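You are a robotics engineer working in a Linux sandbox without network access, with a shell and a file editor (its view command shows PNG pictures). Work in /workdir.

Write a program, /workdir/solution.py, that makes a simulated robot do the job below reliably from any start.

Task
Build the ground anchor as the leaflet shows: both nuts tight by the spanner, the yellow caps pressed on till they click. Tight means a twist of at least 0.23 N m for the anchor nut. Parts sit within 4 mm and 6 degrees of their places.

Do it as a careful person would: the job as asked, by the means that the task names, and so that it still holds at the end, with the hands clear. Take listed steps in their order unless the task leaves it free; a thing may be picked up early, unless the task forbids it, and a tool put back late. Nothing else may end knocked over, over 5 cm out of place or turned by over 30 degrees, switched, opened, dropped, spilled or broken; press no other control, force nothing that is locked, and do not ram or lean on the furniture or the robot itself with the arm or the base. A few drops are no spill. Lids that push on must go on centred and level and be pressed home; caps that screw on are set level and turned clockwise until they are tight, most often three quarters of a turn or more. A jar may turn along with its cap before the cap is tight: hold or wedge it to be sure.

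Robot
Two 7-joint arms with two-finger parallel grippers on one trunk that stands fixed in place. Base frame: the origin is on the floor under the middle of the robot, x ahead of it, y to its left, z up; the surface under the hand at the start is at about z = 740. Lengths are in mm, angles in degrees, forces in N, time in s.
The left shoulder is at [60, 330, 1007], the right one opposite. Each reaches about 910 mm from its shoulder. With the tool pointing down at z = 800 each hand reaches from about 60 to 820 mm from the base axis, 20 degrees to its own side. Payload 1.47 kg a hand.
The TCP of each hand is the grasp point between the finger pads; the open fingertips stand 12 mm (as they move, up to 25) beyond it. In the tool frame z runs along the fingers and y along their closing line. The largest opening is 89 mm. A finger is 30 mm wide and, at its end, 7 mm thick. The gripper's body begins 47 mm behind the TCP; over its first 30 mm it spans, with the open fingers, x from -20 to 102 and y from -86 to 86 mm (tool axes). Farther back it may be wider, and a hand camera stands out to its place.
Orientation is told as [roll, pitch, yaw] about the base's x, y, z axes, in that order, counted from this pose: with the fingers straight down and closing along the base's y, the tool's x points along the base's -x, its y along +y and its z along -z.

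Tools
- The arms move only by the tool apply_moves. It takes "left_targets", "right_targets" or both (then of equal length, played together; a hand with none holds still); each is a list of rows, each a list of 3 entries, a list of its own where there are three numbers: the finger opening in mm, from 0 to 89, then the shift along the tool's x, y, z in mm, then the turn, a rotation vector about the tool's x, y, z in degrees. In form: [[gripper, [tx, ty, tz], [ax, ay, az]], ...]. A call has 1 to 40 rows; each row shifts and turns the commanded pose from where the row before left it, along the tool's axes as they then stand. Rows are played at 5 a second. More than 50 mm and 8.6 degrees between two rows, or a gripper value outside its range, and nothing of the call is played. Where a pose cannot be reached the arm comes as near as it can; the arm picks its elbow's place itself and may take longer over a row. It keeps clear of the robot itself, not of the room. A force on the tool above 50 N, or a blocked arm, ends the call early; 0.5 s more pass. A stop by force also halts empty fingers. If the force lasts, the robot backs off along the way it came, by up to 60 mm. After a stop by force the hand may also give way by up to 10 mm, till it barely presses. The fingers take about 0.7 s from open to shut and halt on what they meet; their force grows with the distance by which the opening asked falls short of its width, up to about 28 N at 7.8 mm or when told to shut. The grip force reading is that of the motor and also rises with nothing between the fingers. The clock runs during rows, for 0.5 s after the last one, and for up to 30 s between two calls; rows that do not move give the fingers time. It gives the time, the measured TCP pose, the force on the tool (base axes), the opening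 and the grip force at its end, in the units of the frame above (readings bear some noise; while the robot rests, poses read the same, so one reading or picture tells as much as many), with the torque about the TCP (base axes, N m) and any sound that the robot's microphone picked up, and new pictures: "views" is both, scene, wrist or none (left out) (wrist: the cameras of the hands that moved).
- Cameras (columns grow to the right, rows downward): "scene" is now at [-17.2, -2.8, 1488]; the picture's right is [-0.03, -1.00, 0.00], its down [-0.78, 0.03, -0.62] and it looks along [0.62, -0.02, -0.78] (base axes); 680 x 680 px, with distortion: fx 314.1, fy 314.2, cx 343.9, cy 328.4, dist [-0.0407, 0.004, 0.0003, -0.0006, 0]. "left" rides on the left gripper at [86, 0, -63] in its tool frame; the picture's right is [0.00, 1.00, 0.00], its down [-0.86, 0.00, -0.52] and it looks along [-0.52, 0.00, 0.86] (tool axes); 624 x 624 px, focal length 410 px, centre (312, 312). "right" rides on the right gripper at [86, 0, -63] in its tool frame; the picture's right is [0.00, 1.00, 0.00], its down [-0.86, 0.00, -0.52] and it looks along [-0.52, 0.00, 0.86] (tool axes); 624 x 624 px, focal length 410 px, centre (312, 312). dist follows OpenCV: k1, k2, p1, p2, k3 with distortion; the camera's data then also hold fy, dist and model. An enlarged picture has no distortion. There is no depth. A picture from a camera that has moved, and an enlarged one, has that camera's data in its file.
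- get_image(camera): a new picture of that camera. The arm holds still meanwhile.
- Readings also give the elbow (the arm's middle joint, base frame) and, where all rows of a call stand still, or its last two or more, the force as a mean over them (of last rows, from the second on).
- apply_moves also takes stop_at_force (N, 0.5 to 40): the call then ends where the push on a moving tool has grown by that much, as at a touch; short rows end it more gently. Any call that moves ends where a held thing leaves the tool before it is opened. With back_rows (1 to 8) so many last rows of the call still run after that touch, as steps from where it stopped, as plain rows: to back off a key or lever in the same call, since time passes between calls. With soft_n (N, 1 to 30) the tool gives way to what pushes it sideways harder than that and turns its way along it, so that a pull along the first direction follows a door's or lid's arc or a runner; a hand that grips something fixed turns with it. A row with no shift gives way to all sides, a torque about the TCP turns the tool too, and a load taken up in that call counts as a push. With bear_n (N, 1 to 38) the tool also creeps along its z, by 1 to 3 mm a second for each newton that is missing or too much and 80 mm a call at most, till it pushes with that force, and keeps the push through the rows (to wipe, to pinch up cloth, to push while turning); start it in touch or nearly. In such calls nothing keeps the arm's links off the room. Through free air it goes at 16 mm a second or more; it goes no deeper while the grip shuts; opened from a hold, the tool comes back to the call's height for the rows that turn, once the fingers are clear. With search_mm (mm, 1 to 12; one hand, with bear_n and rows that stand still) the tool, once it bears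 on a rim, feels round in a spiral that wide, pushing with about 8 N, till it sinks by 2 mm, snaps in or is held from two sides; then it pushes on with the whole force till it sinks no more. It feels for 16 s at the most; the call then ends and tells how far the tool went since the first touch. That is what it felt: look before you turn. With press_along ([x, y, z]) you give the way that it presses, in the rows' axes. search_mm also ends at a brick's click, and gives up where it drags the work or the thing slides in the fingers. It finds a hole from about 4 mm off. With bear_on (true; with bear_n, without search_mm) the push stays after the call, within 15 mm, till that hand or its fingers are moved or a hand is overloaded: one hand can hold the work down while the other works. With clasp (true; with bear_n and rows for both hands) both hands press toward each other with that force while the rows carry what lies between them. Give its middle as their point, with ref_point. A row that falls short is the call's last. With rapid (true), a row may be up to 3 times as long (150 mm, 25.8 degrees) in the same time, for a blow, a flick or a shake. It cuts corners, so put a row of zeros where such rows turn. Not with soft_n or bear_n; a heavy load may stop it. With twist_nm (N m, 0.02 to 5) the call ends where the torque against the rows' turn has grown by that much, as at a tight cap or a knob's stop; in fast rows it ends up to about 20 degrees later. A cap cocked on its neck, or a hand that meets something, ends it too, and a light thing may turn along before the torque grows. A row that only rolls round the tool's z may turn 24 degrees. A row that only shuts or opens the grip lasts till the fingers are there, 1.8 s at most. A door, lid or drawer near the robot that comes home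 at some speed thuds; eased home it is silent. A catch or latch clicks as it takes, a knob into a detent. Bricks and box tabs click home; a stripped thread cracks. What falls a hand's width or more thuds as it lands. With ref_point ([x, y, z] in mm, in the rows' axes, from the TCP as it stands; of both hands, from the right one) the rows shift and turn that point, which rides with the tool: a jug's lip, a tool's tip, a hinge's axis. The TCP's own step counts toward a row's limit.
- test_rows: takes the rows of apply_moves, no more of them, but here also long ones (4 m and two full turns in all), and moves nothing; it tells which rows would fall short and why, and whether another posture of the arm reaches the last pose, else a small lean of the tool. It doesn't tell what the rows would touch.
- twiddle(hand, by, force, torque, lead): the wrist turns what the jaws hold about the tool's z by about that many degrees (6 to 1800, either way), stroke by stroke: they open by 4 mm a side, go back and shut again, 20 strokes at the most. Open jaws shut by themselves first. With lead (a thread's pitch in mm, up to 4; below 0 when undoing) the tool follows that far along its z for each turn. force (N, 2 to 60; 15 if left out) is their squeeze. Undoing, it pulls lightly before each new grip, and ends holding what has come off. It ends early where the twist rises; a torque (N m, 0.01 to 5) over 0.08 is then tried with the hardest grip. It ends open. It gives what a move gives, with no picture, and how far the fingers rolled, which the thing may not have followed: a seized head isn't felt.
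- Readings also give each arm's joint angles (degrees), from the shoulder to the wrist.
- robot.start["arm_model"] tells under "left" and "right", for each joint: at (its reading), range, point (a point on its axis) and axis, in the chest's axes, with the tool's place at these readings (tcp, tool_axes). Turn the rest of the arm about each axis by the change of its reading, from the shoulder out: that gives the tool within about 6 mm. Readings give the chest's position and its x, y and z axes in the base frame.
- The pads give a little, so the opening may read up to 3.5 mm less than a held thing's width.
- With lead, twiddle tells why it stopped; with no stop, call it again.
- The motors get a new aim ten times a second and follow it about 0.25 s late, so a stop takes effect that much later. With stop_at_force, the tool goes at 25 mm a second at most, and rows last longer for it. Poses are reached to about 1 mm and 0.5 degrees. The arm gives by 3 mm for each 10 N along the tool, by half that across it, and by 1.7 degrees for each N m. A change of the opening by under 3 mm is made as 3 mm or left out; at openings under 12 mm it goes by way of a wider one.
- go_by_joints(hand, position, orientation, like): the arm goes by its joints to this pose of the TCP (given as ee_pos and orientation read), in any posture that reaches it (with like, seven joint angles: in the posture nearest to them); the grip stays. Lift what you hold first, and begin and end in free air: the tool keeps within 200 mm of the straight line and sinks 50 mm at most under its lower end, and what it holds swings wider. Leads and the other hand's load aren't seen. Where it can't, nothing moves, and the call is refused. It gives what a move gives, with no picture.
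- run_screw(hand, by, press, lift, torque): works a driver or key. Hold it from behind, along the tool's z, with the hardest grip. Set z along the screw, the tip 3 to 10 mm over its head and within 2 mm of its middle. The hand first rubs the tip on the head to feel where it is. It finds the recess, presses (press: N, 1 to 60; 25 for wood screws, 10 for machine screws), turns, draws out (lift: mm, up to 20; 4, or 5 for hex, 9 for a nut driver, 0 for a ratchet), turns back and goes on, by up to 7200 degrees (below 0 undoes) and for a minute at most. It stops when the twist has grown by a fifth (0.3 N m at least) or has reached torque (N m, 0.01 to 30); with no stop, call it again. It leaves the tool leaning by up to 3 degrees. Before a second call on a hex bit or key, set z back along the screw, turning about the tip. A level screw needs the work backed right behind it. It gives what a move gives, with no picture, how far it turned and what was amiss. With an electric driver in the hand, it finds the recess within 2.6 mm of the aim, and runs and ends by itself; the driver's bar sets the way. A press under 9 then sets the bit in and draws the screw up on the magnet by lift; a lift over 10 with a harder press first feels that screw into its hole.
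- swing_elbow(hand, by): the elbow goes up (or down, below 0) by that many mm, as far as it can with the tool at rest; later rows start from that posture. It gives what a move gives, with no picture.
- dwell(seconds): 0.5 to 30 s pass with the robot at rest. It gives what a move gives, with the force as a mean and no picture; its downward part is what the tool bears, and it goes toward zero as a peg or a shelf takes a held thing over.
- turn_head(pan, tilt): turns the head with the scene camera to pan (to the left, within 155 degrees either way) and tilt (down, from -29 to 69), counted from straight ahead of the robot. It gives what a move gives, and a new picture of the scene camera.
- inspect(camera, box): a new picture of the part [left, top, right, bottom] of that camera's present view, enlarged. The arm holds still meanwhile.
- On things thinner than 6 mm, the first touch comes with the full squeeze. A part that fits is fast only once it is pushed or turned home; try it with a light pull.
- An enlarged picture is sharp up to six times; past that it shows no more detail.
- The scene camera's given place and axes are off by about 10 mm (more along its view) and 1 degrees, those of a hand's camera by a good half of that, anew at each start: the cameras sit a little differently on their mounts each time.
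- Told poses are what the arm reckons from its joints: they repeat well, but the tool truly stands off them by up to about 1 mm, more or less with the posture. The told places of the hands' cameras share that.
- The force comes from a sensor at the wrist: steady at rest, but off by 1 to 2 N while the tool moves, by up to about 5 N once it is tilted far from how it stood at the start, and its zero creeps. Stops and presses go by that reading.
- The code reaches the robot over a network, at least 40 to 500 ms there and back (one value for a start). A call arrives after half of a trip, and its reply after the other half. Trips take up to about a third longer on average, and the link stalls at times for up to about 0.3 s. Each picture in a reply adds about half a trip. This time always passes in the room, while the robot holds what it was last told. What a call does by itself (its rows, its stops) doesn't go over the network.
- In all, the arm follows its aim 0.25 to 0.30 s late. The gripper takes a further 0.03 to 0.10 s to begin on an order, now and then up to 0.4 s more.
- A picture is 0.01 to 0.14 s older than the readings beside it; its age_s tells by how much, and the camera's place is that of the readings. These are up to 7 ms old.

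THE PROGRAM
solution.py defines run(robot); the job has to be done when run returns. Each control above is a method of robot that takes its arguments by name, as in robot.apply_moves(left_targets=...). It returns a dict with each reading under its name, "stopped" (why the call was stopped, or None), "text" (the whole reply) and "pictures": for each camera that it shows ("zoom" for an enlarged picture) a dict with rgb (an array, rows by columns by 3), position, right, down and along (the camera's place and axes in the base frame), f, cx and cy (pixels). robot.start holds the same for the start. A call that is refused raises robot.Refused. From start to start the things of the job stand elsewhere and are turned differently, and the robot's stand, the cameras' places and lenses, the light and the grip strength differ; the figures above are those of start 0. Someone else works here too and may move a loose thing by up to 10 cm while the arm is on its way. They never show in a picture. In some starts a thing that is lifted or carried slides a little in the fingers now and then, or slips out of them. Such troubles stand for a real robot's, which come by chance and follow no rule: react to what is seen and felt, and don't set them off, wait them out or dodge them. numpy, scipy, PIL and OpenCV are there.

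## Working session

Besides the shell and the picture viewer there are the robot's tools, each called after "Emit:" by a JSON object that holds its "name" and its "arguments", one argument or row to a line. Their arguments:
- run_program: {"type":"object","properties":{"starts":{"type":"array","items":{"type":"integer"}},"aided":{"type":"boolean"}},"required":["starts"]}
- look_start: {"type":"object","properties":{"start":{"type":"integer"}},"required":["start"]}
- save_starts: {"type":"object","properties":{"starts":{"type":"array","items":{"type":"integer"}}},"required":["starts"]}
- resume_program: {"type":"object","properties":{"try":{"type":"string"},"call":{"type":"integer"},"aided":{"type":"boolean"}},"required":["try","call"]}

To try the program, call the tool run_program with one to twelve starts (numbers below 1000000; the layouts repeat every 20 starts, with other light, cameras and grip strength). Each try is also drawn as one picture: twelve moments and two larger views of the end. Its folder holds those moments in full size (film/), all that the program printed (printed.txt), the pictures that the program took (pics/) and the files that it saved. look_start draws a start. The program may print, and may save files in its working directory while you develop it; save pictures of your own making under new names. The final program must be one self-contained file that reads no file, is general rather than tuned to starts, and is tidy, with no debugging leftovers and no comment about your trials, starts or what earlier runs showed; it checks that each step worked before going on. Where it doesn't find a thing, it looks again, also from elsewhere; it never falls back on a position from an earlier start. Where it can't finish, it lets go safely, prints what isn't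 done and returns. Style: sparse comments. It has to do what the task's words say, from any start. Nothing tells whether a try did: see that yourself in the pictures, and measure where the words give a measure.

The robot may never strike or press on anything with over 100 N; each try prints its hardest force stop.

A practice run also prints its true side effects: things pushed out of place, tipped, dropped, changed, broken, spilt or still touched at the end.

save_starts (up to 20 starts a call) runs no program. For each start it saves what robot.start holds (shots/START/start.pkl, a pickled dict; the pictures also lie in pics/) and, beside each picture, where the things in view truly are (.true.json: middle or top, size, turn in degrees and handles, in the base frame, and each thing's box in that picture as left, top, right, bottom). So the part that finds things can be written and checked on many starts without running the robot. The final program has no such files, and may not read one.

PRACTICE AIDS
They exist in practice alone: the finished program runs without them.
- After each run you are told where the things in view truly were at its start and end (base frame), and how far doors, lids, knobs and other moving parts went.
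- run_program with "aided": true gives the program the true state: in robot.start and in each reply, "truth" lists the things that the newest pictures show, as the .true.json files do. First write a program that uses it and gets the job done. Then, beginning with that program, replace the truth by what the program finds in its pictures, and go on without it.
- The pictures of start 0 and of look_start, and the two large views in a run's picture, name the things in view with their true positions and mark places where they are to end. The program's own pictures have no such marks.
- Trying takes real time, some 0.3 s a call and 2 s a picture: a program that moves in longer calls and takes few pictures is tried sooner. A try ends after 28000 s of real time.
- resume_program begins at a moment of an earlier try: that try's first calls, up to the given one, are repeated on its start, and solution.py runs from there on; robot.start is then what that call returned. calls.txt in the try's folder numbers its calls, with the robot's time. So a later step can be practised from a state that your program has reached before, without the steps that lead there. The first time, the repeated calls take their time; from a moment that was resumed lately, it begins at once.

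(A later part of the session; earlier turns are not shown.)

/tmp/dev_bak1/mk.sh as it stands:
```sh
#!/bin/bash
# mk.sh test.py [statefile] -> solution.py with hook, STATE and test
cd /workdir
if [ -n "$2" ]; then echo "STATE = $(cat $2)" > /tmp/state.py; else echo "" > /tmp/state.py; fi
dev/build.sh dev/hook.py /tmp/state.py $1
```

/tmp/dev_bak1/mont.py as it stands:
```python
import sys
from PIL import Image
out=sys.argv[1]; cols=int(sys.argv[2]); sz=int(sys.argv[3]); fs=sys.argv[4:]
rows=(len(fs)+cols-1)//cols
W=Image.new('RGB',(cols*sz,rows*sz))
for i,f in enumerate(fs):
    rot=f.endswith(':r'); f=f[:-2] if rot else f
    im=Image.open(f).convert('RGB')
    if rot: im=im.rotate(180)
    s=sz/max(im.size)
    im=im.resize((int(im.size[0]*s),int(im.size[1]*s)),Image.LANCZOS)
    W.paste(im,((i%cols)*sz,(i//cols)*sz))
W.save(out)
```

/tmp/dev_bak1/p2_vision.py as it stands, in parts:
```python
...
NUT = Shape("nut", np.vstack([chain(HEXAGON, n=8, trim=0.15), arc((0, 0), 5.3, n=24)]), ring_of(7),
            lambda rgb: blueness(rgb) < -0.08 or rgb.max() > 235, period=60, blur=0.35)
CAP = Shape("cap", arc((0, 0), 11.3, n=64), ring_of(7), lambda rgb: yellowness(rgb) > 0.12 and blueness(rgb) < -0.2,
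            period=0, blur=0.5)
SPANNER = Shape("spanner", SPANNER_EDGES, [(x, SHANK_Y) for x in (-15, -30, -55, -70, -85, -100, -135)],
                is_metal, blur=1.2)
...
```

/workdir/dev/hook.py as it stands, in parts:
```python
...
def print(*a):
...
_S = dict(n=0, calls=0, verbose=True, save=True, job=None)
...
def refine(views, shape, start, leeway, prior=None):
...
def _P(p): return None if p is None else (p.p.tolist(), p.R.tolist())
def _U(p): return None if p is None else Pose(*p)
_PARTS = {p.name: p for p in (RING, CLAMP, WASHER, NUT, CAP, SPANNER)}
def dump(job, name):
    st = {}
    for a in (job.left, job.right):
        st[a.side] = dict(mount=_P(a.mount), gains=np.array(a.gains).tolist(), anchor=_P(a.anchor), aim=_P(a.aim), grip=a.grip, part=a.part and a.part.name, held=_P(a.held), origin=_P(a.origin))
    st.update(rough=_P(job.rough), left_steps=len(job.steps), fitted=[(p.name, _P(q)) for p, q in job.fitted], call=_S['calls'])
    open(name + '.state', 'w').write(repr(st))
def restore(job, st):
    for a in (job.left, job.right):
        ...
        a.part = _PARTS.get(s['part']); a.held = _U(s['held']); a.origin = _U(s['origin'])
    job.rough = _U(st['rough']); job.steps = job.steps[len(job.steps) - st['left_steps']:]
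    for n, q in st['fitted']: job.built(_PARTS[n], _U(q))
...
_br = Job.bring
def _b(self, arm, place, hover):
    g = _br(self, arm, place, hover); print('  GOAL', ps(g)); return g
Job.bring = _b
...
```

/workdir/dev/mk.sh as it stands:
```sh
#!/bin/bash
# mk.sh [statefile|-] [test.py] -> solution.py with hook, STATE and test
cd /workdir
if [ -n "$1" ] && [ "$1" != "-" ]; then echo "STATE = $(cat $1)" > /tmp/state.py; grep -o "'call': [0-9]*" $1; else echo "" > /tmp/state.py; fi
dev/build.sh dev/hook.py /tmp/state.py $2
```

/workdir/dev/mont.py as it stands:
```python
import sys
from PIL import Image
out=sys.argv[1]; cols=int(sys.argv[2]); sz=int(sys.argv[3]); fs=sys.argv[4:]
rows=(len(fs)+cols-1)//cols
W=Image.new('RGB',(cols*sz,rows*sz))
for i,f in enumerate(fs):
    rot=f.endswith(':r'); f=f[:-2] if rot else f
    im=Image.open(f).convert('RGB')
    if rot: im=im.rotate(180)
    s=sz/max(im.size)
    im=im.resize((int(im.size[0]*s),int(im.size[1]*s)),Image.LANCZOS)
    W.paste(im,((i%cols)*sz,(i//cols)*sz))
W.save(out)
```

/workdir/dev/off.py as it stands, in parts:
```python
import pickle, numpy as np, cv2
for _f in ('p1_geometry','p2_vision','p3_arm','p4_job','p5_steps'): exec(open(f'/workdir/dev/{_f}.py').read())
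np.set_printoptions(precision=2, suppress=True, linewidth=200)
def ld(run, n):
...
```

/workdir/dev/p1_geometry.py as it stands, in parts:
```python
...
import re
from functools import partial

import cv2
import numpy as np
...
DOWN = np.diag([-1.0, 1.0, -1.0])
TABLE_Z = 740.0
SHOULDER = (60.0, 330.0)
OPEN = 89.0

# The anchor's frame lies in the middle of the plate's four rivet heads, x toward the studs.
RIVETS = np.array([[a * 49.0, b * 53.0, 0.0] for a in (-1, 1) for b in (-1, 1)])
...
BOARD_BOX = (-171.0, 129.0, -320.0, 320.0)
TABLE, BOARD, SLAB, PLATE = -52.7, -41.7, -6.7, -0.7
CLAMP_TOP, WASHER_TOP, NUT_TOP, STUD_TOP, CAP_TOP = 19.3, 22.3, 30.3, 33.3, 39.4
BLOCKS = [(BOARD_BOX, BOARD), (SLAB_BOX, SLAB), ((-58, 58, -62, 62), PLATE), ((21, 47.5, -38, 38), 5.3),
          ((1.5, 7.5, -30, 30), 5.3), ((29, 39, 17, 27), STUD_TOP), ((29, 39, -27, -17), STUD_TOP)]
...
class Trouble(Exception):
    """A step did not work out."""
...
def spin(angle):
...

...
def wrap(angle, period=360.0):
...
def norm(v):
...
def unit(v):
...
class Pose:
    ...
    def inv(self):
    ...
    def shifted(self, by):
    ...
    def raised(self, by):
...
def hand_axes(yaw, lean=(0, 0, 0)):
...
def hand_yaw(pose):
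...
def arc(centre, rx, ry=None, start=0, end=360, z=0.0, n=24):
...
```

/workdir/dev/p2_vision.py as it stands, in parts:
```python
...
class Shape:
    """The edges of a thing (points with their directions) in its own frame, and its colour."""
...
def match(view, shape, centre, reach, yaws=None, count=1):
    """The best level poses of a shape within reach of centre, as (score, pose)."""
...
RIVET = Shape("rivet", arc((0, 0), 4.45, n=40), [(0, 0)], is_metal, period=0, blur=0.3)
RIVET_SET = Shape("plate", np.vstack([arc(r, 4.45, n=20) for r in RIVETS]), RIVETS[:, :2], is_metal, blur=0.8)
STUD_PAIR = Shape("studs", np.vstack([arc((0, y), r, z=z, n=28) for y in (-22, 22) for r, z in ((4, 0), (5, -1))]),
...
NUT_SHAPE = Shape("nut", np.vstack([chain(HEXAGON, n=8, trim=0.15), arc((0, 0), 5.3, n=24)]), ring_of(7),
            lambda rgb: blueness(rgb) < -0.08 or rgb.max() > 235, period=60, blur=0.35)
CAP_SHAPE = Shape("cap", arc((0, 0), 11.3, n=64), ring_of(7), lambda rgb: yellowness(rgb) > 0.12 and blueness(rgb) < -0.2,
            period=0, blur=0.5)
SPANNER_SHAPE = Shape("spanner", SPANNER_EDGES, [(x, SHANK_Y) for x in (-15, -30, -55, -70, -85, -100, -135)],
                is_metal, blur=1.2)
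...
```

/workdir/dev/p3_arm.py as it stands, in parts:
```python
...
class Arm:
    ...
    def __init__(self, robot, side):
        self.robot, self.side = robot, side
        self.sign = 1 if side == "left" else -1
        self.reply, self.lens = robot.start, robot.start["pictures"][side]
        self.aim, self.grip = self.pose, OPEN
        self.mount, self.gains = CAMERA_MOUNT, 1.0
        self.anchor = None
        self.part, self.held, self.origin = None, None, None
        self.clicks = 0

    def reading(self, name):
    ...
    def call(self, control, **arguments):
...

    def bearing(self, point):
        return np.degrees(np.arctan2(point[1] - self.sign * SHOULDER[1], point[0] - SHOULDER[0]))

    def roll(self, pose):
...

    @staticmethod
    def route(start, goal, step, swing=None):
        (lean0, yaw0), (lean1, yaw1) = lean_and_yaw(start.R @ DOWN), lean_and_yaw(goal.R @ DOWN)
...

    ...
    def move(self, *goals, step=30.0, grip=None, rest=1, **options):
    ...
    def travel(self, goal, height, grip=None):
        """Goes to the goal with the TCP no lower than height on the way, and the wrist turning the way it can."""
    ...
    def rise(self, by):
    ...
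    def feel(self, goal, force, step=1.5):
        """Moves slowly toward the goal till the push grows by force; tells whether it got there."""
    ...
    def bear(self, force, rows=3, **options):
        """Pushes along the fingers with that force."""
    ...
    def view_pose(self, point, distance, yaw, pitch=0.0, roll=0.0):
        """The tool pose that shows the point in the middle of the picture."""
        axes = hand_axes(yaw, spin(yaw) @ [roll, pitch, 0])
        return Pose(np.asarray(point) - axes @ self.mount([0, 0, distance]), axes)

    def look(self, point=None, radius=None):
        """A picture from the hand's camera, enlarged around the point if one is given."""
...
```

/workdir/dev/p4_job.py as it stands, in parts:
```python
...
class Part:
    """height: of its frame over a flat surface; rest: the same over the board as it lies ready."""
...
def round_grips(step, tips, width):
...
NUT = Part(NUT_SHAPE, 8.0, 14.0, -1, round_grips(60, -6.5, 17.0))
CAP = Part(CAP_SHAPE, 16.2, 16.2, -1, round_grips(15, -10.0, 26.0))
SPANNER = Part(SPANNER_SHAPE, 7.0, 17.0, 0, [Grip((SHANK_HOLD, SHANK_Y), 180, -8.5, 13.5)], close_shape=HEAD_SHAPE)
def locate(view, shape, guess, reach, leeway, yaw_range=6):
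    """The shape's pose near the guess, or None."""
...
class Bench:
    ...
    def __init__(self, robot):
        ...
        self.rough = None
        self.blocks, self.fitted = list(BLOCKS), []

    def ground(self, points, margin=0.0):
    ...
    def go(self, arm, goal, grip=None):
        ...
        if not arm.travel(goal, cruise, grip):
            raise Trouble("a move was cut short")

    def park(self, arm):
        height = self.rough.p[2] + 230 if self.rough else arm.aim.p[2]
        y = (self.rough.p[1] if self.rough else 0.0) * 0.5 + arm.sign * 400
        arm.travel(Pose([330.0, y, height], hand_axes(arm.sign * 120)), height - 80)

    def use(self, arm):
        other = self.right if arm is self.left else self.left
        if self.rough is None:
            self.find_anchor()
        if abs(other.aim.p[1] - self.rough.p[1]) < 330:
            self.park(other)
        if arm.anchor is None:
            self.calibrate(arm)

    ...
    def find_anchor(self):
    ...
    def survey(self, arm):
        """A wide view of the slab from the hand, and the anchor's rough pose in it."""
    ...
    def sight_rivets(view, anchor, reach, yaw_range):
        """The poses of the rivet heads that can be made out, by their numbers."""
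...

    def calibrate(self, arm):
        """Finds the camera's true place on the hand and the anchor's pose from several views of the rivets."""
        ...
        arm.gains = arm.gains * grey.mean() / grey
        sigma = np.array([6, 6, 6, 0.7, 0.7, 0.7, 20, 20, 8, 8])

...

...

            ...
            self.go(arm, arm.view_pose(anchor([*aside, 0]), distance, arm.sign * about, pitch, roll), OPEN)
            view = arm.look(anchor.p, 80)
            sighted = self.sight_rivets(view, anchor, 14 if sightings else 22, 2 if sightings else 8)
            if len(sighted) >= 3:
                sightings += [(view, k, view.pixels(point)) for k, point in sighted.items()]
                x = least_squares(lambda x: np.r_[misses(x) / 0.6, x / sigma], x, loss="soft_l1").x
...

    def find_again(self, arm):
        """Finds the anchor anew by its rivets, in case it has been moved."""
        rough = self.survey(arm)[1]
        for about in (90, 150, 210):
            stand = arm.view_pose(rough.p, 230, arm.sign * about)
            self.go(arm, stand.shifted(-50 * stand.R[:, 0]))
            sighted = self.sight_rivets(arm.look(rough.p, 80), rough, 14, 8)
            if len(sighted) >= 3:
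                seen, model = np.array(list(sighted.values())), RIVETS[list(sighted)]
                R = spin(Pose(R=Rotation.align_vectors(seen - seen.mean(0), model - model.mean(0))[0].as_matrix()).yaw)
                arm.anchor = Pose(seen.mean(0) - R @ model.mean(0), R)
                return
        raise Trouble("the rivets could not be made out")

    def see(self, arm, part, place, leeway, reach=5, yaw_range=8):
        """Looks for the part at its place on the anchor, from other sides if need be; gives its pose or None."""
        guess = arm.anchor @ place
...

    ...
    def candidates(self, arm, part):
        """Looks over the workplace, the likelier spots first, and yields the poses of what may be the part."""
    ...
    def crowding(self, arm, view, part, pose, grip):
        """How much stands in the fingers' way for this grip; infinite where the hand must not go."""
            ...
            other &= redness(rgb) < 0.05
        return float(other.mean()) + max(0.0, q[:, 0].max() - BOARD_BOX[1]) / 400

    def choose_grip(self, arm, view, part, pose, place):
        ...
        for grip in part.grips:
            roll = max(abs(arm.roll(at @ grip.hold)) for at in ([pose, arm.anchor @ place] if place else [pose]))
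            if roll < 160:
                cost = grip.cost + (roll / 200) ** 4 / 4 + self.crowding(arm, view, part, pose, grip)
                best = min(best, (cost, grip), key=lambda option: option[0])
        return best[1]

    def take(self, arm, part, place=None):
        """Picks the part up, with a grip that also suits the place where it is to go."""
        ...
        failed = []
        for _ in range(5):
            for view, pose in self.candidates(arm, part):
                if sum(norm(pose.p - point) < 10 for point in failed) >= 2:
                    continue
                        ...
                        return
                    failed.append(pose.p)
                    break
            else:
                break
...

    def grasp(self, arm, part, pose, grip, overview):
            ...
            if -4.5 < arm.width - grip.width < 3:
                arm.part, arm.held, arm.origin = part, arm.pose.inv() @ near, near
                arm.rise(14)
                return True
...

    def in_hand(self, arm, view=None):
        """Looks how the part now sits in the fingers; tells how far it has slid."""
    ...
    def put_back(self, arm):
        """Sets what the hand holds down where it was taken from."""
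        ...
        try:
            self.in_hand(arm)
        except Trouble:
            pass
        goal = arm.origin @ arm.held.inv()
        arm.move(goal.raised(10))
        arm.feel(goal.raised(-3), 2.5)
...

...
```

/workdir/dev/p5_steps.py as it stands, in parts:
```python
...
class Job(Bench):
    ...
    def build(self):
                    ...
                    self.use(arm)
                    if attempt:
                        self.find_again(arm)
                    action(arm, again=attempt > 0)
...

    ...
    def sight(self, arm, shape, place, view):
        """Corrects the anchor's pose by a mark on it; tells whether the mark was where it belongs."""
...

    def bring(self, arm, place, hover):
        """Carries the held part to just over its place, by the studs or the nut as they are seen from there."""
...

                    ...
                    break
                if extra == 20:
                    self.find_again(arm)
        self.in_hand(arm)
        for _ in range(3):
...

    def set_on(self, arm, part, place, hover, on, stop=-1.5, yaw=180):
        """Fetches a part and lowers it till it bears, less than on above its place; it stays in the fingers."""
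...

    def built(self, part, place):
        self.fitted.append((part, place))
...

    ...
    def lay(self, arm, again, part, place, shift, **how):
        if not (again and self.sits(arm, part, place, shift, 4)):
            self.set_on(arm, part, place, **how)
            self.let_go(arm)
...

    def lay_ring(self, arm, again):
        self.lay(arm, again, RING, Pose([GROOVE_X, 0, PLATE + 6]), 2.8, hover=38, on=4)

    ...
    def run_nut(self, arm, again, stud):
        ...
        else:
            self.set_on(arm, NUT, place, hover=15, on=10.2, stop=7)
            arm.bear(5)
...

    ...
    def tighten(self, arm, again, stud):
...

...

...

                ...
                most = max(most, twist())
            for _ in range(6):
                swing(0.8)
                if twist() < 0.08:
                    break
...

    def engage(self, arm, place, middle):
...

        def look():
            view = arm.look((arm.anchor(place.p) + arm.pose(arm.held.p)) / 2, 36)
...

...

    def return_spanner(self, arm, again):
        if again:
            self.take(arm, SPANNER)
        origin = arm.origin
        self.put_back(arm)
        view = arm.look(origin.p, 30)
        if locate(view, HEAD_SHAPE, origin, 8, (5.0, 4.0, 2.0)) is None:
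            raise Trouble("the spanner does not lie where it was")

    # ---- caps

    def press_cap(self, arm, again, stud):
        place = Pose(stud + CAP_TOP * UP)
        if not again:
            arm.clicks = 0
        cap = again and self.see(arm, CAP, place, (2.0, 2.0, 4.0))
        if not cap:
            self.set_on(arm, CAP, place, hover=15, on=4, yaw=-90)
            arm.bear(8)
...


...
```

```bash
cd /workdir && for s in 20 24 25 26 27 29 31 32; do awk '/^STEP/{st=$2} / studs \[/{printf "%s:%s ", st, $(NF-10)=="sup"?$(NF-9):$11} END{print ""}' runs/018_start$s/log.txt | cut -c1-200; done; for s in 20 24 25 26 27 29 31 32; do grep -E "SEE washer|SIGHT studs \[" runs/018_start$s/log.txt | head -5 | awk '{printf "%s %s %s %s  ", $2,$3,$4,$5} END{print ""}'; done
```

```text
1.0:0.63 
1.0:0.64 
1.0:0.35 1.0:0.62 
1.0:0.56 
1.0:0.58 
1.0:0.65 
1.1:0.60 
1.0:0.53 
studs [0.25 -0.32 -0.41  studs [-0.15 -0.30 -0.14  washer [0.17 0.14 0.57  studs [-0.06 0.45 -0.74  washer [-0.19 0.67 0.41  
studs [-0.00 -0.07 -0.05  studs [0.10 0.40 0.57  washer [0.14 0.31 -0.14  washer [-0.27 -0.53 0.10  studs [-0.17 0.14 0.15  
studs [0.12 0.02 -0.40  studs [0.11 0.10 -0.11  washer [-0.39 0.06 -0.08  washer [0.22 -0.43 -1.85  
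studs [-0.24 0.31 -0.48  studs [0.19 0.30 0.20  washer [-0.42 0.13 -0.26  studs [0.04 0.01 -0.21  washer [0.58 -0.34 -0.02  
studs [0.22 0.09 -0.06  washer [0.26 0.10 0.04  studs [-0.24 0.08 -0.03  washer [0.00 0.43 0.17  studs [-0.05 0.05 -0.10  
studs [-0.04 -0.26 -0.29  studs [-0.25 0.03 0.08  washer [0.62 0.06 0.24  studs [-0.21 -0.30 -1.06  washer [0.19 -0.06 -0.11  
studs [0.21 -0.37 -0.32  studs [0.02 0.50 0.44  washer [-0.52 -0.05 -0.47  studs [-0.20 -0.10 -0.35  washer [0.72 -0.72 0.41  
studs [-0.14 -0.47 -0.14  studs [0.16 0.04 -0.01  washer [0.70 0.51 0.17  studs [-0.04 -0.12 -0.06  washer [0.66 -0.12 0.07  awk: cmd. line:1: (FILENAME=runs/018_start20/log.txt FNR=38) fatal: attempt to access field -1
awk: cmd. line:1: (FILENAME=runs/018_start24/log.txt FNR=37) fatal: attempt to access field -1
awk: cmd. line:1: (FILENAME=runs/018_start25/log.txt FNR=40) fatal: attempt to access field -1
awk: cmd. line:1: (FILENAME=runs/018_start26/log.txt FNR=24) fatal: attempt to access field -1
awk: cmd. line:1: (FILENAME=runs/018_start27/log.txt FNR=48) fatal: attempt to access field -1
awk: cmd. line:1: (FILENAME=runs/018_start29/log.txt FNR=37) fatal: attempt to access field -1
awk: cmd. line:1: (FILENAME=runs/018_start31/log.txt FNR=58) fatal: attempt to access field -1
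awk: cmd. line:1: (FILENAME=runs/018_start32/log.txt FNR=37) fatal: attempt to access field -1
```

```bash
cd /workdir && cat > dev/sup.py <<'E'
import re,sys,glob
pat=sys.argv[2]
for f in sorted(glob.glob(f'/workdir/runs/{sys.argv[1]}*/log.txt')):
    st='';o=[]
    for l in open(f):
        if l.startswith('STEP'): st=l.split()[1]
        m=re.search(rf'v(\d+) {pat} \[.*sup (\S+) col (\w)',l)
        if m: o.append(f'{st}/v{m[1]}:{m[2]}{"" if m[3]=="T" else "x"}')
    print(f.split('/')[3][4:],' '.join(o)[:int(sys.argv[3]) if len(sys.argv)>3 else 200])
E
python3 dev/sup.py 018 studs 130; python3 dev/mont.py /tmp/m.png 3 400 $(for s in 25 26 27; do n=$(awk '/^STEP 3.0/{f=1} f&&/ studs \[/{print $1; exit}' runs/018_start$s/log.txt | tr -d v); printf "runs/018_start$s/o%03d.jpg " $n; done; for s in 25 26 27; do n=$(awk '/^STEP 1.0/{f=1} f&&/ studs \[/{print $1; exit}' runs/018_start$s/log.txt | tr -d v); printf "runs/018_start$s/o%03d.jpg " $n; done)
```

```text
start20 1.0/v18:0.63 2.0/v34:0.52 3.0/v40:0.53 4.0/v46:0.51 5.0/v56:0.55
start21 
start24 1.0/v18:0.64 2.0/v34:0.55 3.0/v40:0.49 3.0/v41:0.43 3.0/v44:0.40 4.0/v50:0.48 4.0/v51:0.49 4.1/v64:0.48 4.1/v65:0.49 4.2/v78:0.49 
start25 1.0/v18:0.35 1.0/v19:0.62 2.0/v35:0.57 3.0/v41:0.43 3.0/v42:0.24 3.0/v45:0.33 4.0/v51:0.38 4.0/v52:0.31 4.0/v55:0.33 5.0/v63:0.41 
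start26 1.0/v37:0.56 2.0/v53:0.52 3.0/v59:0.52 4.0/v65:0.53 5.0/v73:0.54
start27 1.0/v23:0.58 2.0/v39:0.47 2.0/v40:0.49 2.0/v43:0.45 3.0/v49:0.53 4.0/v55:0.54 5.0/v63:0.55
start28 
start29 1.0/v18:0.65 2.0/v34:0.52 3.0/v40:0.55 4.0/v46:0.49 4.0/v47:0.42 4.1/v60:0.50 4.1/v61:0.42 4.2/v74:0.48 4.2/v75:0.38 4.3/v88:0.49 
start31 1.1/v25:0.60 2.0/v41:0.53 3.0/v47:0.52 4.0/v53:0.48 4.0/v54:0.49 4.1/v67:0.46 4.1/v68:0.49 4.2/v81:0.49 4.2/v82:0.42 4.3/v95:0.49 
start32 1.0/v18:0.53 2.0/v34:0.54 3.0/v40:0.57 4.0/v46:0.47 4.0/v47:0.36 4.1/v60:0.47 4.1/v61:0.39 4.2/v74:0.49 4.2/v75:0.41 4.3/v88:0.49 
start33 1.0/v18:0.64
start35 
```

View /tmp/m.png

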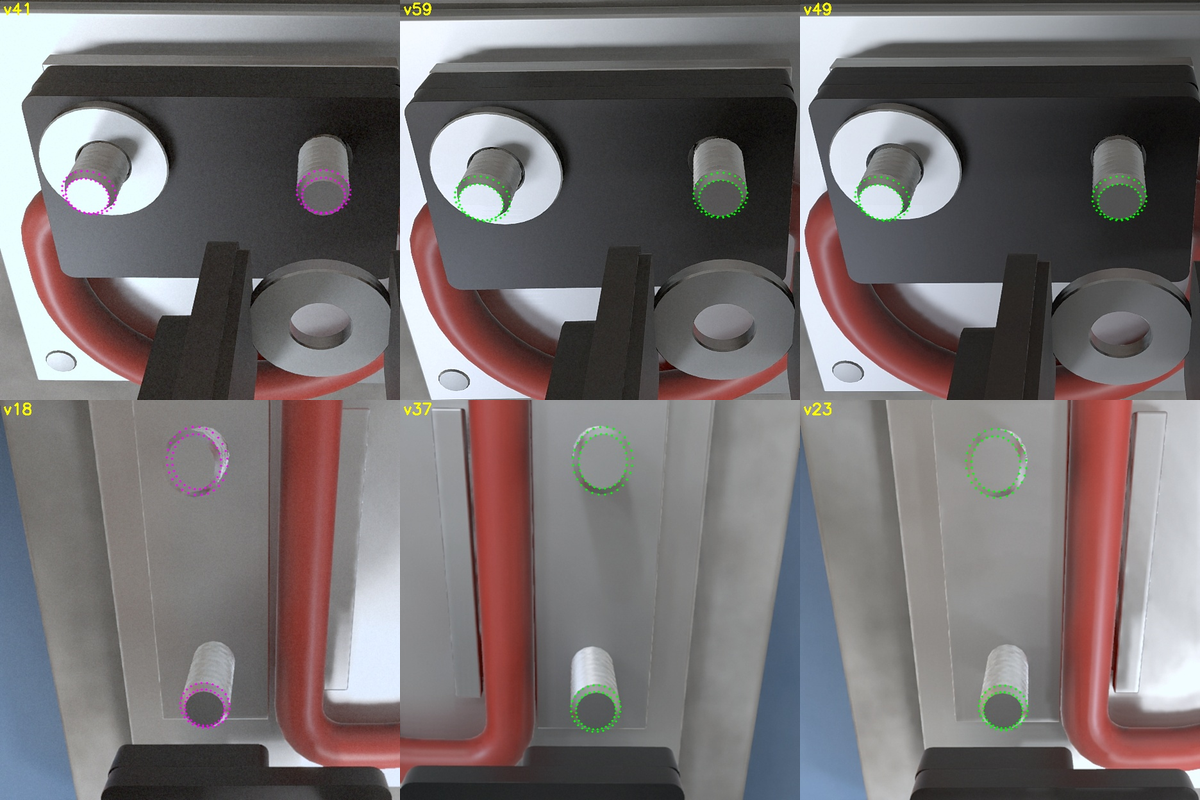

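```bash
cd /workdir && cat > /tmp/a.py <<'E'
exec(open('/workdir/dev/off.py').read())
import re,glob
for r in (3.85,4.0):
  S=Shape("studs", np.vstack([arc((0, y), r, n=40) for y in (-22, 22)]),[(0, -22), (0, 22)], is_metal, period=180, blur=0.25)
  print('r',r)
  for s in (20,24,25,26,27,29,31,32):
    run=f'018_start{s}'; L=open(f'/workdir/runs/{run}/log.txt').read(); o=[]
    for n in sorted(set(map(int,re.findall(r'v(\d+) studs',L))))[:6]:
        v=ld(run,n); g=v.anchor@Pose([34,0,STUD_TOP])
        sc,st=match(v,S,g.p,4,(g.yaw-3,g.yaw+3),2)[0]
        p,sup=refine([v],S,st,(2,.7,.05),Pose(g.p,st.R)); d=g.inv()@p
        o.append(f'{sup:.2f}({d.p[0]:.1f},{d.p[1]:.1f},{d.p[2]:.1f})')
    print(s,' '.join(o))
E
python3 /tmp/a.py
```

```text
r 3.85
20 0.62(0.2,-0.2,0.4) 0.51(0.3,-0.2,0.5) 0.52(0.4,0.3,-0.1) 0.66(0.3,-0.2,0.1) 0.67(0.5,0.4,0.6)
24 0.64(0.0,0.0,0.4) 0.58(0.4,0.4,1.0) 0.52(0.5,-0.0,0.3) 0.43(0.5,-0.0,-0.0) 0.49(-0.1,0.1,0.2) 0.63(0.2,0.5,0.5)
25 0.69(0.3,-0.2,0.5) 0.60(0.1,0.2,-0.2) 0.51(0.4,0.2,0.4) 0.57(0.0,-0.7,-0.7) 0.58(0.3,-0.4,0.4) 0.48(1.0,-0.8,-0.5)
26 0.72(-0.3,0.4,0.1) 0.62(0.5,0.4,0.7) 0.55(0.2,-0.1,0.0) 0.59(0.0,0.0,0.5) 0.62(0.4,0.1,-0.0)
27 0.71(0.2,-0.1,0.7) 0.59(0.5,0.3,0.5) 0.49(0.1,0.0,0.3) 0.55(0.2,0.2,0.6) 0.54(0.1,-0.0,0.4) 0.66(0.3,0.1,0.4)
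29 0.68(-0.0,-0.2,0.2) 0.49(0.1,0.1,0.6) 0.48(0.2,-0.3,-0.4) 0.62(0.3,0.4,0.8) 0.50(0.5,-0.0,0.7) 0.62(0.6,0.2,0.9)
31 0.69(0.2,-0.5,0.2) 0.60(0.3,0.6,0.9) 0.55(0.1,-0.2,-0.0) 0.66(0.5,0.1,0.8) 0.64(0.2,-0.2,0.8) 0.60(0.1,0.6,1.0)
32 0.64(-0.2,-0.4,0.0) 0.47(0.5,0.1,0.5) 0.50(0.3,-0.2,0.3) 0.61(0.4,0.1,0.3) 0.53(0.1,0.2,-0.0) 0.61(0.2,0.2,0.3)
r 4.0
20 0.97(0.2,-0.4,0.2) 0.88(-0.2,-0.3,-0.1) 0.89(-0.1,0.5,-0.7) 0.83(-0.1,-0.3,-0.4) 0.94(0.1,0.5,0.1)
24 0.93(-0.0,-0.1,0.0) 0.92(0.1,0.4,0.7) 0.86(0.3,0.1,-0.0) 0.72(0.4,0.0,-0.2) 0.76(-0.3,0.2,-0.1) 0.79(-0.0,0.4,0.3)
25 0.73(0.4,0.0,-0.0) 0.71(-0.4,0.3,-0.9) 0.94(0.1,0.1,-0.1) 0.89(-0.4,-0.6,-1.4) 0.78(-0.5,-0.4,-1.8) 0.72(0.5,-0.9,-1.5)
26 0.88(-0.2,0.3,-0.3) 0.94(0.2,0.3,0.2) 0.89(0.0,-0.0,-0.2) 0.86(-0.2,-0.1,0.3) 0.94(0.0,0.2,-0.5)
27 0.83(0.2,0.1,0.2) 0.94(0.1,0.2,-0.0) 0.90(0.0,0.0,0.1) 0.93(-0.0,0.1,0.2) 0.91(-0.2,0.1,0.0) 0.86(-0.1,0.0,-0.1)
29 0.95(-0.0,-0.3,-0.0) 0.90(-0.2,0.0,0.1) 0.90(-0.3,-0.3,-1.1) 0.82(0.2,0.3,0.9) 0.68(0.4,0.1,0.7) 0.84(0.4,0.1,0.8)
31 0.89(0.2,-0.4,-0.3) 0.92(0.1,0.5,0.5) 0.91(-0.2,-0.1,-0.3) 0.80(0.2,-0.0,0.4) 0.82(0.0,-0.2,0.4) 0.77(-0.1,0.5,0.7)
32 0.84(-0.1,-0.4,-0.1) 0.89(0.2,0.0,0.0) 0.92(0.0,-0.1,0.0) 0.82(0.1,-0.0,-0.2) 0.69(-0.0,0.2,-0.2) 0.82(-0.1,0.1,-0.1)
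```

```bash
cd /workdir && cp -r dev dev_bak1 && python3 - <<'E'
def edit(name, *pairs):
    p=f'/workdir/dev/{name}.py'; s=open(p).read()
    for a,b in pairs:
        if isinstance(a,tuple):
            i=s.index(a[0]); j=s.index(a[1],i); s=s[:i]+b+s[j:]
        else:
            assert s.count(a)==1,(name,a,s.count(a)); s=s.replace(a,b)
    open(p,'w').write(s)
edit('p1_geometry',
 ('from functools import partial\n','from functools import partial\nfrom itertools import combinations, permutations\n'),
 ('SHOULDER = (60.0, 330.0)','SHOULDER = np.array([60.0, 330.0, 1007.0])'),
 ('33.3, 39.4','33.3, 37.5'))
edit('p2_vision',
 (('RIVET_SET = ','BOW = '),'''STUD_PAIR = Shape("studs", np.vstack([arc((0, y), 4.0, n=40) for y in (-22, 22)]), [(0, -22), (0, 22)], is_metal,
                  period=180, blur=0.25)
'''),
 ('arc((0, 0), 11.3, n=64)','arc((0, 0), 11.5, n=64)'))
open('/workdir/dev/p2_vision.py','a').write('''def find_rivets(view, anchor, reach):
    """The round marks that form the pattern of the plate's rivets, by the rivets' numbers."""
    marks = []
    for score, start in match(view, RIVET, anchor.p, 60 + reach, count=16):
        pose, support = refine([view], RIVET, start, (3.0, 0.01, 0.01))
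        if score > 0.25 and support > 0.5:
            marks.append(pose.p)
    seen, model = anchor.inv()(np.reshape(marks, (-1, 3))) @ [1, 1j, 0], RIVETS @ [1, 1j, 0]
    best = {}
    for a, b in permutations(seen, 2):
        for i, j in combinations(range(4), 2):
            factor = (b - a) / (model[j] - model[i])
            origin = a - factor * model[i]
            if abs(abs(factor) - 1) < 0.1 and abs(np.angle(factor, deg=True)) < 15 and abs(origin) < 1.5 * reach:
                gaps = np.abs(origin + factor * model[:, None] - seen)
                best = max(best, {k: marks[gaps[k].argmin()] for k in range(4) if gaps[k].min() < 2.2}, key=len)
    return best if len(best) >= 3 else {}


''')
edit('p3_arm',
 ('''        self.sign = 1 if side == "left" else -1
''','''        self.sign = 1 if side == "left" else -1
        self.shoulder = SHOULDER * [1, self.sign, 1]
'''),
 ('''        return np.degrees(np.arctan2(point[1] - self.sign * SHOULDER[1], point[0] - SHOULDER[0]))
''','''        return np.degrees(np.arctan2(point[1] - self.shoulder[1], point[0] - self.shoulder[0]))

    def within_reach(self, pose):
        """The pose, drawn toward the shoulder if the arm is too short for it."""
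        x, y, z = pose(WRIST) - self.shoulder
        excess = np.hypot(x, y) - 76 - np.sqrt(max(615.0 ** 2 - z ** 2, 0.0))
        return pose.shifted(-max(excess, 0.0) * unit(np.array([x, y, 0.0])))

    def tuck(self):
        """Brings the elbow back in line with shoulder and wrist, from where it tends to wander outward."""
        joints, swivel = self.reading("joint angles"), -self.sign * self.bearing(self.aim(WRIST))
        if abs(wrap(joints[0] - swivel)) > 32 and not self.part:
            with suppress(Trouble):
                self.call("go_by_joints", hand=self.side, position=self.reading("ee_pos").tolist(),
                          orientation=self.reading("orientation").tolist(),
                          like=[float(angle) for angle in (swivel, -10, 0, 115, 0, 75, joints[6])])
                self.aim = self.pose
'''),
 ('''        return Pose(np.asarray(point) - axes @ self.mount([0, 0, distance]), axes)''',
  '''        return self.within_reach(Pose(np.asarray(point) - axes @ self.mount([0, 0, distance]), axes))'''))
edit('p1_geometry',('import re\n','import re\nfrom contextlib import suppress\n'),('OPEN = 89.0\n','WRIST = np.array([0.0, 0.0, -247.0])\nOPEN = 89.0\n'))
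edit('p4_job',
 ('Part(CAP_SHAPE, 16.2, 16.2, -1, round_grips(15, -10.0, 26.0))','Part(CAP_SHAPE, 15.0, 15.0, -1, round_grips(15, -9.0, 26.0))'),
 ('self.blocks, self.fitted = list(BLOCKS), []','self.blocks, self.fitted = list(BLOCKS), []\n        self.missed, self.homes = [], {}'),
 ('''            raise Trouble("a move was cut short")
''','''            raise Trouble("a move was cut short")
        if goal.p[2] > cruise + 70:
            arm.tuck()
'''),
 (('    def park(self, arm):','    def use(self, arm):'),'''    def park(self, arm):
        height = self.rough.p[2] + 230 if self.rough else arm.aim.p[2]
        y = (self.rough.p[1] if self.rough else 0.0) * 0.5 + arm.sign * 390
        if arm.travel(Pose([340.0, y, height], hand_axes(arm.sign * 120)), height - 80):
            arm.tuck()

'''),
 ('''        if self.rough is None:
            self.find_anchor()
''','''        if self.rough is None:
            arm.tuck()
            other.tuck()
            self.find_anchor()
'''),
 (('    @staticmethod\n    def sight_rivets','    def calibrate'),''),
 ('np.array([6, 6, 6, 0.7, 0.7, 0.7, 20, 20, 8, 8])','np.array([6, 6, 9, 0.7, 0.7, 0.7, 25, 25, 8, 8])'),
 ('''            view = arm.look(anchor.p, 80)
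            sighted = self.sight_rivets(view, anchor, 14 if sightings else 22, 2 if sightings else 8)
            if len(sighted) >= 3:
''','''            reach = 16 if sightings else 40
            view = arm.look(anchor.p, 64 + reach)
            sighted = find_rivets(view, anchor, reach)
            if sighted:
'''),
 (('    def find_again(self, arm):','    def see('),'''    def find_again(self, arm):
        """Finds the anchor anew by its rivets, in case it has been moved."""
        for attempt, about in enumerate((90, 150, 90, 150, 210)):
            near = arm.anchor if attempt < 2 else self.survey(arm)[1]
            self.go(arm, arm.view_pose(near.p, 240, arm.sign * about), OPEN)
            sighted = find_rivets(arm.look(near.p, 104), near, 40)
            if sighted:
                seen, model = np.array(list(sighted.values())), RIVETS[list(sighted)]
                R = spin(np.angle(np.vdot((model - model.mean(0)) @ [1, 1j, 0], seen @ [1, 1j, 0]), deg=True))
                found = Pose(seen.mean(0) - R @ model.mean(0), R)
                if norm(found(RIVETS) - arm.anchor(RIVETS)) > 4:
                    arm.anchor = found
                return
        raise Trouble("the rivets could not be made out")

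'''),
 ('return float(other.mean()) + max(0.0, q[:, 0].max() - BOARD_BOX[1]) / 400','return 4 * float(other.mean()) + max(0.0, q[:, 0].max() - BOARD_BOX[1]) / 400'),
 ('''            roll = max(abs(arm.roll(at @ grip.hold)) for at in ([pose, arm.anchor @ place] if place else [pose]))
            if roll < 160:
                cost = grip.cost + (roll / 200) ** 4 / 4 + self.crowding(arm, view, part, pose, grip)
''','''            tool = pose @ grip.hold
            roll = max(abs(arm.roll(at @ grip.hold)) for at in ([pose, arm.anchor @ place] if place else [pose]))
            if roll < 160 and norm(arm.within_reach(tool).p - tool.p) < 25:
                misses = sum(norm(tool.p - old.p) < 15 and abs(wrap(hand_yaw(tool) - hand_yaw(old), 180)) < 25
                             for old in self.missed)
                cost = grip.cost + (roll / 200) ** 4 / 4 + misses + self.crowding(arm, view, part, pose, grip)
'''),
 ('''        for _ in range(5):
            for view, pose in self.candidates(arm, part):
                if sum(norm(pose.p - point) < 10 for point in failed) >= 2:''','''        for _ in range(6):
            for view, pose in self.candidates(arm, part):
                if sum(norm(pose.p - point) < 10 for point in failed) >= 3:'''),
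 ('''                    failed.append(pose.p)
''','''                    failed.append(pose.p)
                    self.missed.append(pose @ grip.hold)
'''),
 ('''                arm.part, arm.held, arm.origin = part, arm.pose.inv() @ near, near
''','''                arm.part, arm.held = part, arm.pose.inv() @ near
                arm.origin = self.homes.setdefault(part, near) if part is SPANNER else near
'''),
 ('''        try:
            self.in_hand(arm)
        except Trouble:
            pass
''','''        with suppress(Trouble):
            self.in_hand(arm)
'''))
edit('p5_steps',
 ('''                    if attempt:
''','''                    if attempt and not arm.part:
'''),
 ('def bring(self, arm, place, hover):','def bring(self, arm, place, hover, again):'),
 ('''                if extra == 20:
                    self.find_again(arm)
''','''            else:
                if not again:
                    raise Trouble("the anchor is not where it was")
'''),
 (('    def set_on(','    def built('),'''    def set_on(self, arm, again, part, place, hover, on, stop=-1.5, yaw=180):
        """Fetches a part and lowers it till it bears, less than on above its place; it stays in the fingers."""
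        self.take(arm, part, None if part.round else place)
        if part.round:
            place = Pose(place.p, spin(yaw + (Pose(R=DOWN) @ arm.held).yaw))
        for attempt in range(3):
            goal = self.bring(arm, place, hover, again or attempt > 0)
            arm.feel(goal.raised(stop), 2, step=0.7)
            if arm.pose.p[2] - goal.p[2] > on and part.round:
                arm.bear(3, search_mm=3)
            if arm.pose.p[2] - goal.p[2] < on:
                return
            arm.rise(hover)
        raise Trouble(f"the {part.name} did not go on")

'''),
 ('self.set_on(arm, part, place, **how)','self.set_on(arm, again, part, place, **how)'),
 ('2.8, hover=38, on=4)','2.8, hover=38, on=8)'),
 ('self.set_on(arm, NUT,','self.set_on(arm, again, NUT,'),
 ('self.set_on(arm, CAP, place, hover=15, on=4,','self.set_on(arm, again, CAP, place, hover=16, on=5,'),
 (('        def look():','    @staticmethod\n    def on_nut'),'''        for aside in (36, -36, 36, -36):
            nut = None
            stand = goal(0, 16)
            self.go(arm, stand.shifted((stand @ arm.held).R @ [8, aside, 0]))
            nut = self.sight(arm, NUT_SHAPE, place, arm.look(arm.anchor(place.p), 20))
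            if nut is None:
                continue
            middle = (arm.anchor.inv() @ goal(26) @ arm.held).yaw
            arm.move(goal(26, 16))
            self.in_hand(arm)
            arm.move(goal(26, 12))
            if arm.feel(goal(26), 3, step=3):
                self.in_hand(arm)
                arm.move(goal(22), rest=3)
                rest = arm.reading("force"), arm.reading("ft_torque")
                arm.feel(goal(4.5), 10)
                if norm((arm.pose(arm.held.p) - nut.p)[:2]) < 6.5:
                    return nut, rest
                arm.feel(goal(24), 15, step=3)
            arm.rise(16)
        raise Trouble("the spanner did not go onto the nut")

'''),
 (('    def return_spanner','    # ---- caps'),'''    def return_spanner(self, arm, again):
        def lies_at_home():
            home = self.homes[SPANNER]
            self.go(arm, arm.view_pose(home([-60, 0, 0]), 270, home.yaw + 180, 15), OPEN)
            return locate(arm.look(home([-70, 0, 0]), 110), SPANNER_SHAPE, home, 14, SPANNER.leeway, 12) is not None

        if again and not arm.part and lies_at_home():
            return
        self.take(arm, SPANNER)
        self.put_back(arm)
        if not lies_at_home():
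            raise Trouble("the spanner does not lie where it was")

'''))
s=open('/workdir/dev/hook.py').read()
s=s.replace("def _b(self, arm, place, hover):\n    g = _br(self, arm, place, hover)","def _b(self, arm, *a):\n    g = _br(self, arm, *a)")
s=s.replace("call=_S['calls'])","call=_S['calls'], homes={p.name: _P(q) for p, q in job.homes.items()})")
s=s.replace("    job.rough = _U(st['rough']);","    job.homes = {_PARTS[n]: _U(q) for n, q in st.get('homes', {}).items()}\n    job.rough = _U(st['rough']);")
open('/workdir/dev/hook.py','w').write(s)
E
cat > /tmp/a.py <<'E'
exec(open('/workdir/dev/off.py').read())
import time
for run,ns in (('018_start28',range(1,12)),('018_start33',range(24,34)),('018_start26',range(1,8))):
    o=[]
    for n in ns:
        v=ld(run,n)
        if v.point is None: o.append('-'); continue
        t=time.time(); r=find_rivets(v,Pose(v.point),40); o.append(f'{len(r)}/{time.time()-t:.1f}s')
    print(run,o)
E
python3 /tmp/a.py
```

```text
018_start28 ['-', '4/0.3s', '4/0.3s', '4/0.3s', '4/0.3s', '3/0.3s', '4/0.3s', '4/0.3s', '4/0.3s', '3/0.3s', '4/0.3s']
018_start33 ['4/0.3s', '4/0.3s', '0/0.3s', '4/0.3s', '4/0.3s', '4/0.3s', '4/0.3s', '4/0.3s', '4/0.3s', '0/0.3s']
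018_start26 ['-', '4/0.3s', '4/0.3s', '4/0.3s', '0/0.3s', '0/0.3s', '0/0.2s']
```

```bash
cd /workdir && dev/mk.sh - && python3 -m pyflakes solution.py 2>&1 | head
```

```text
python3.13: No module named pyflakes
```

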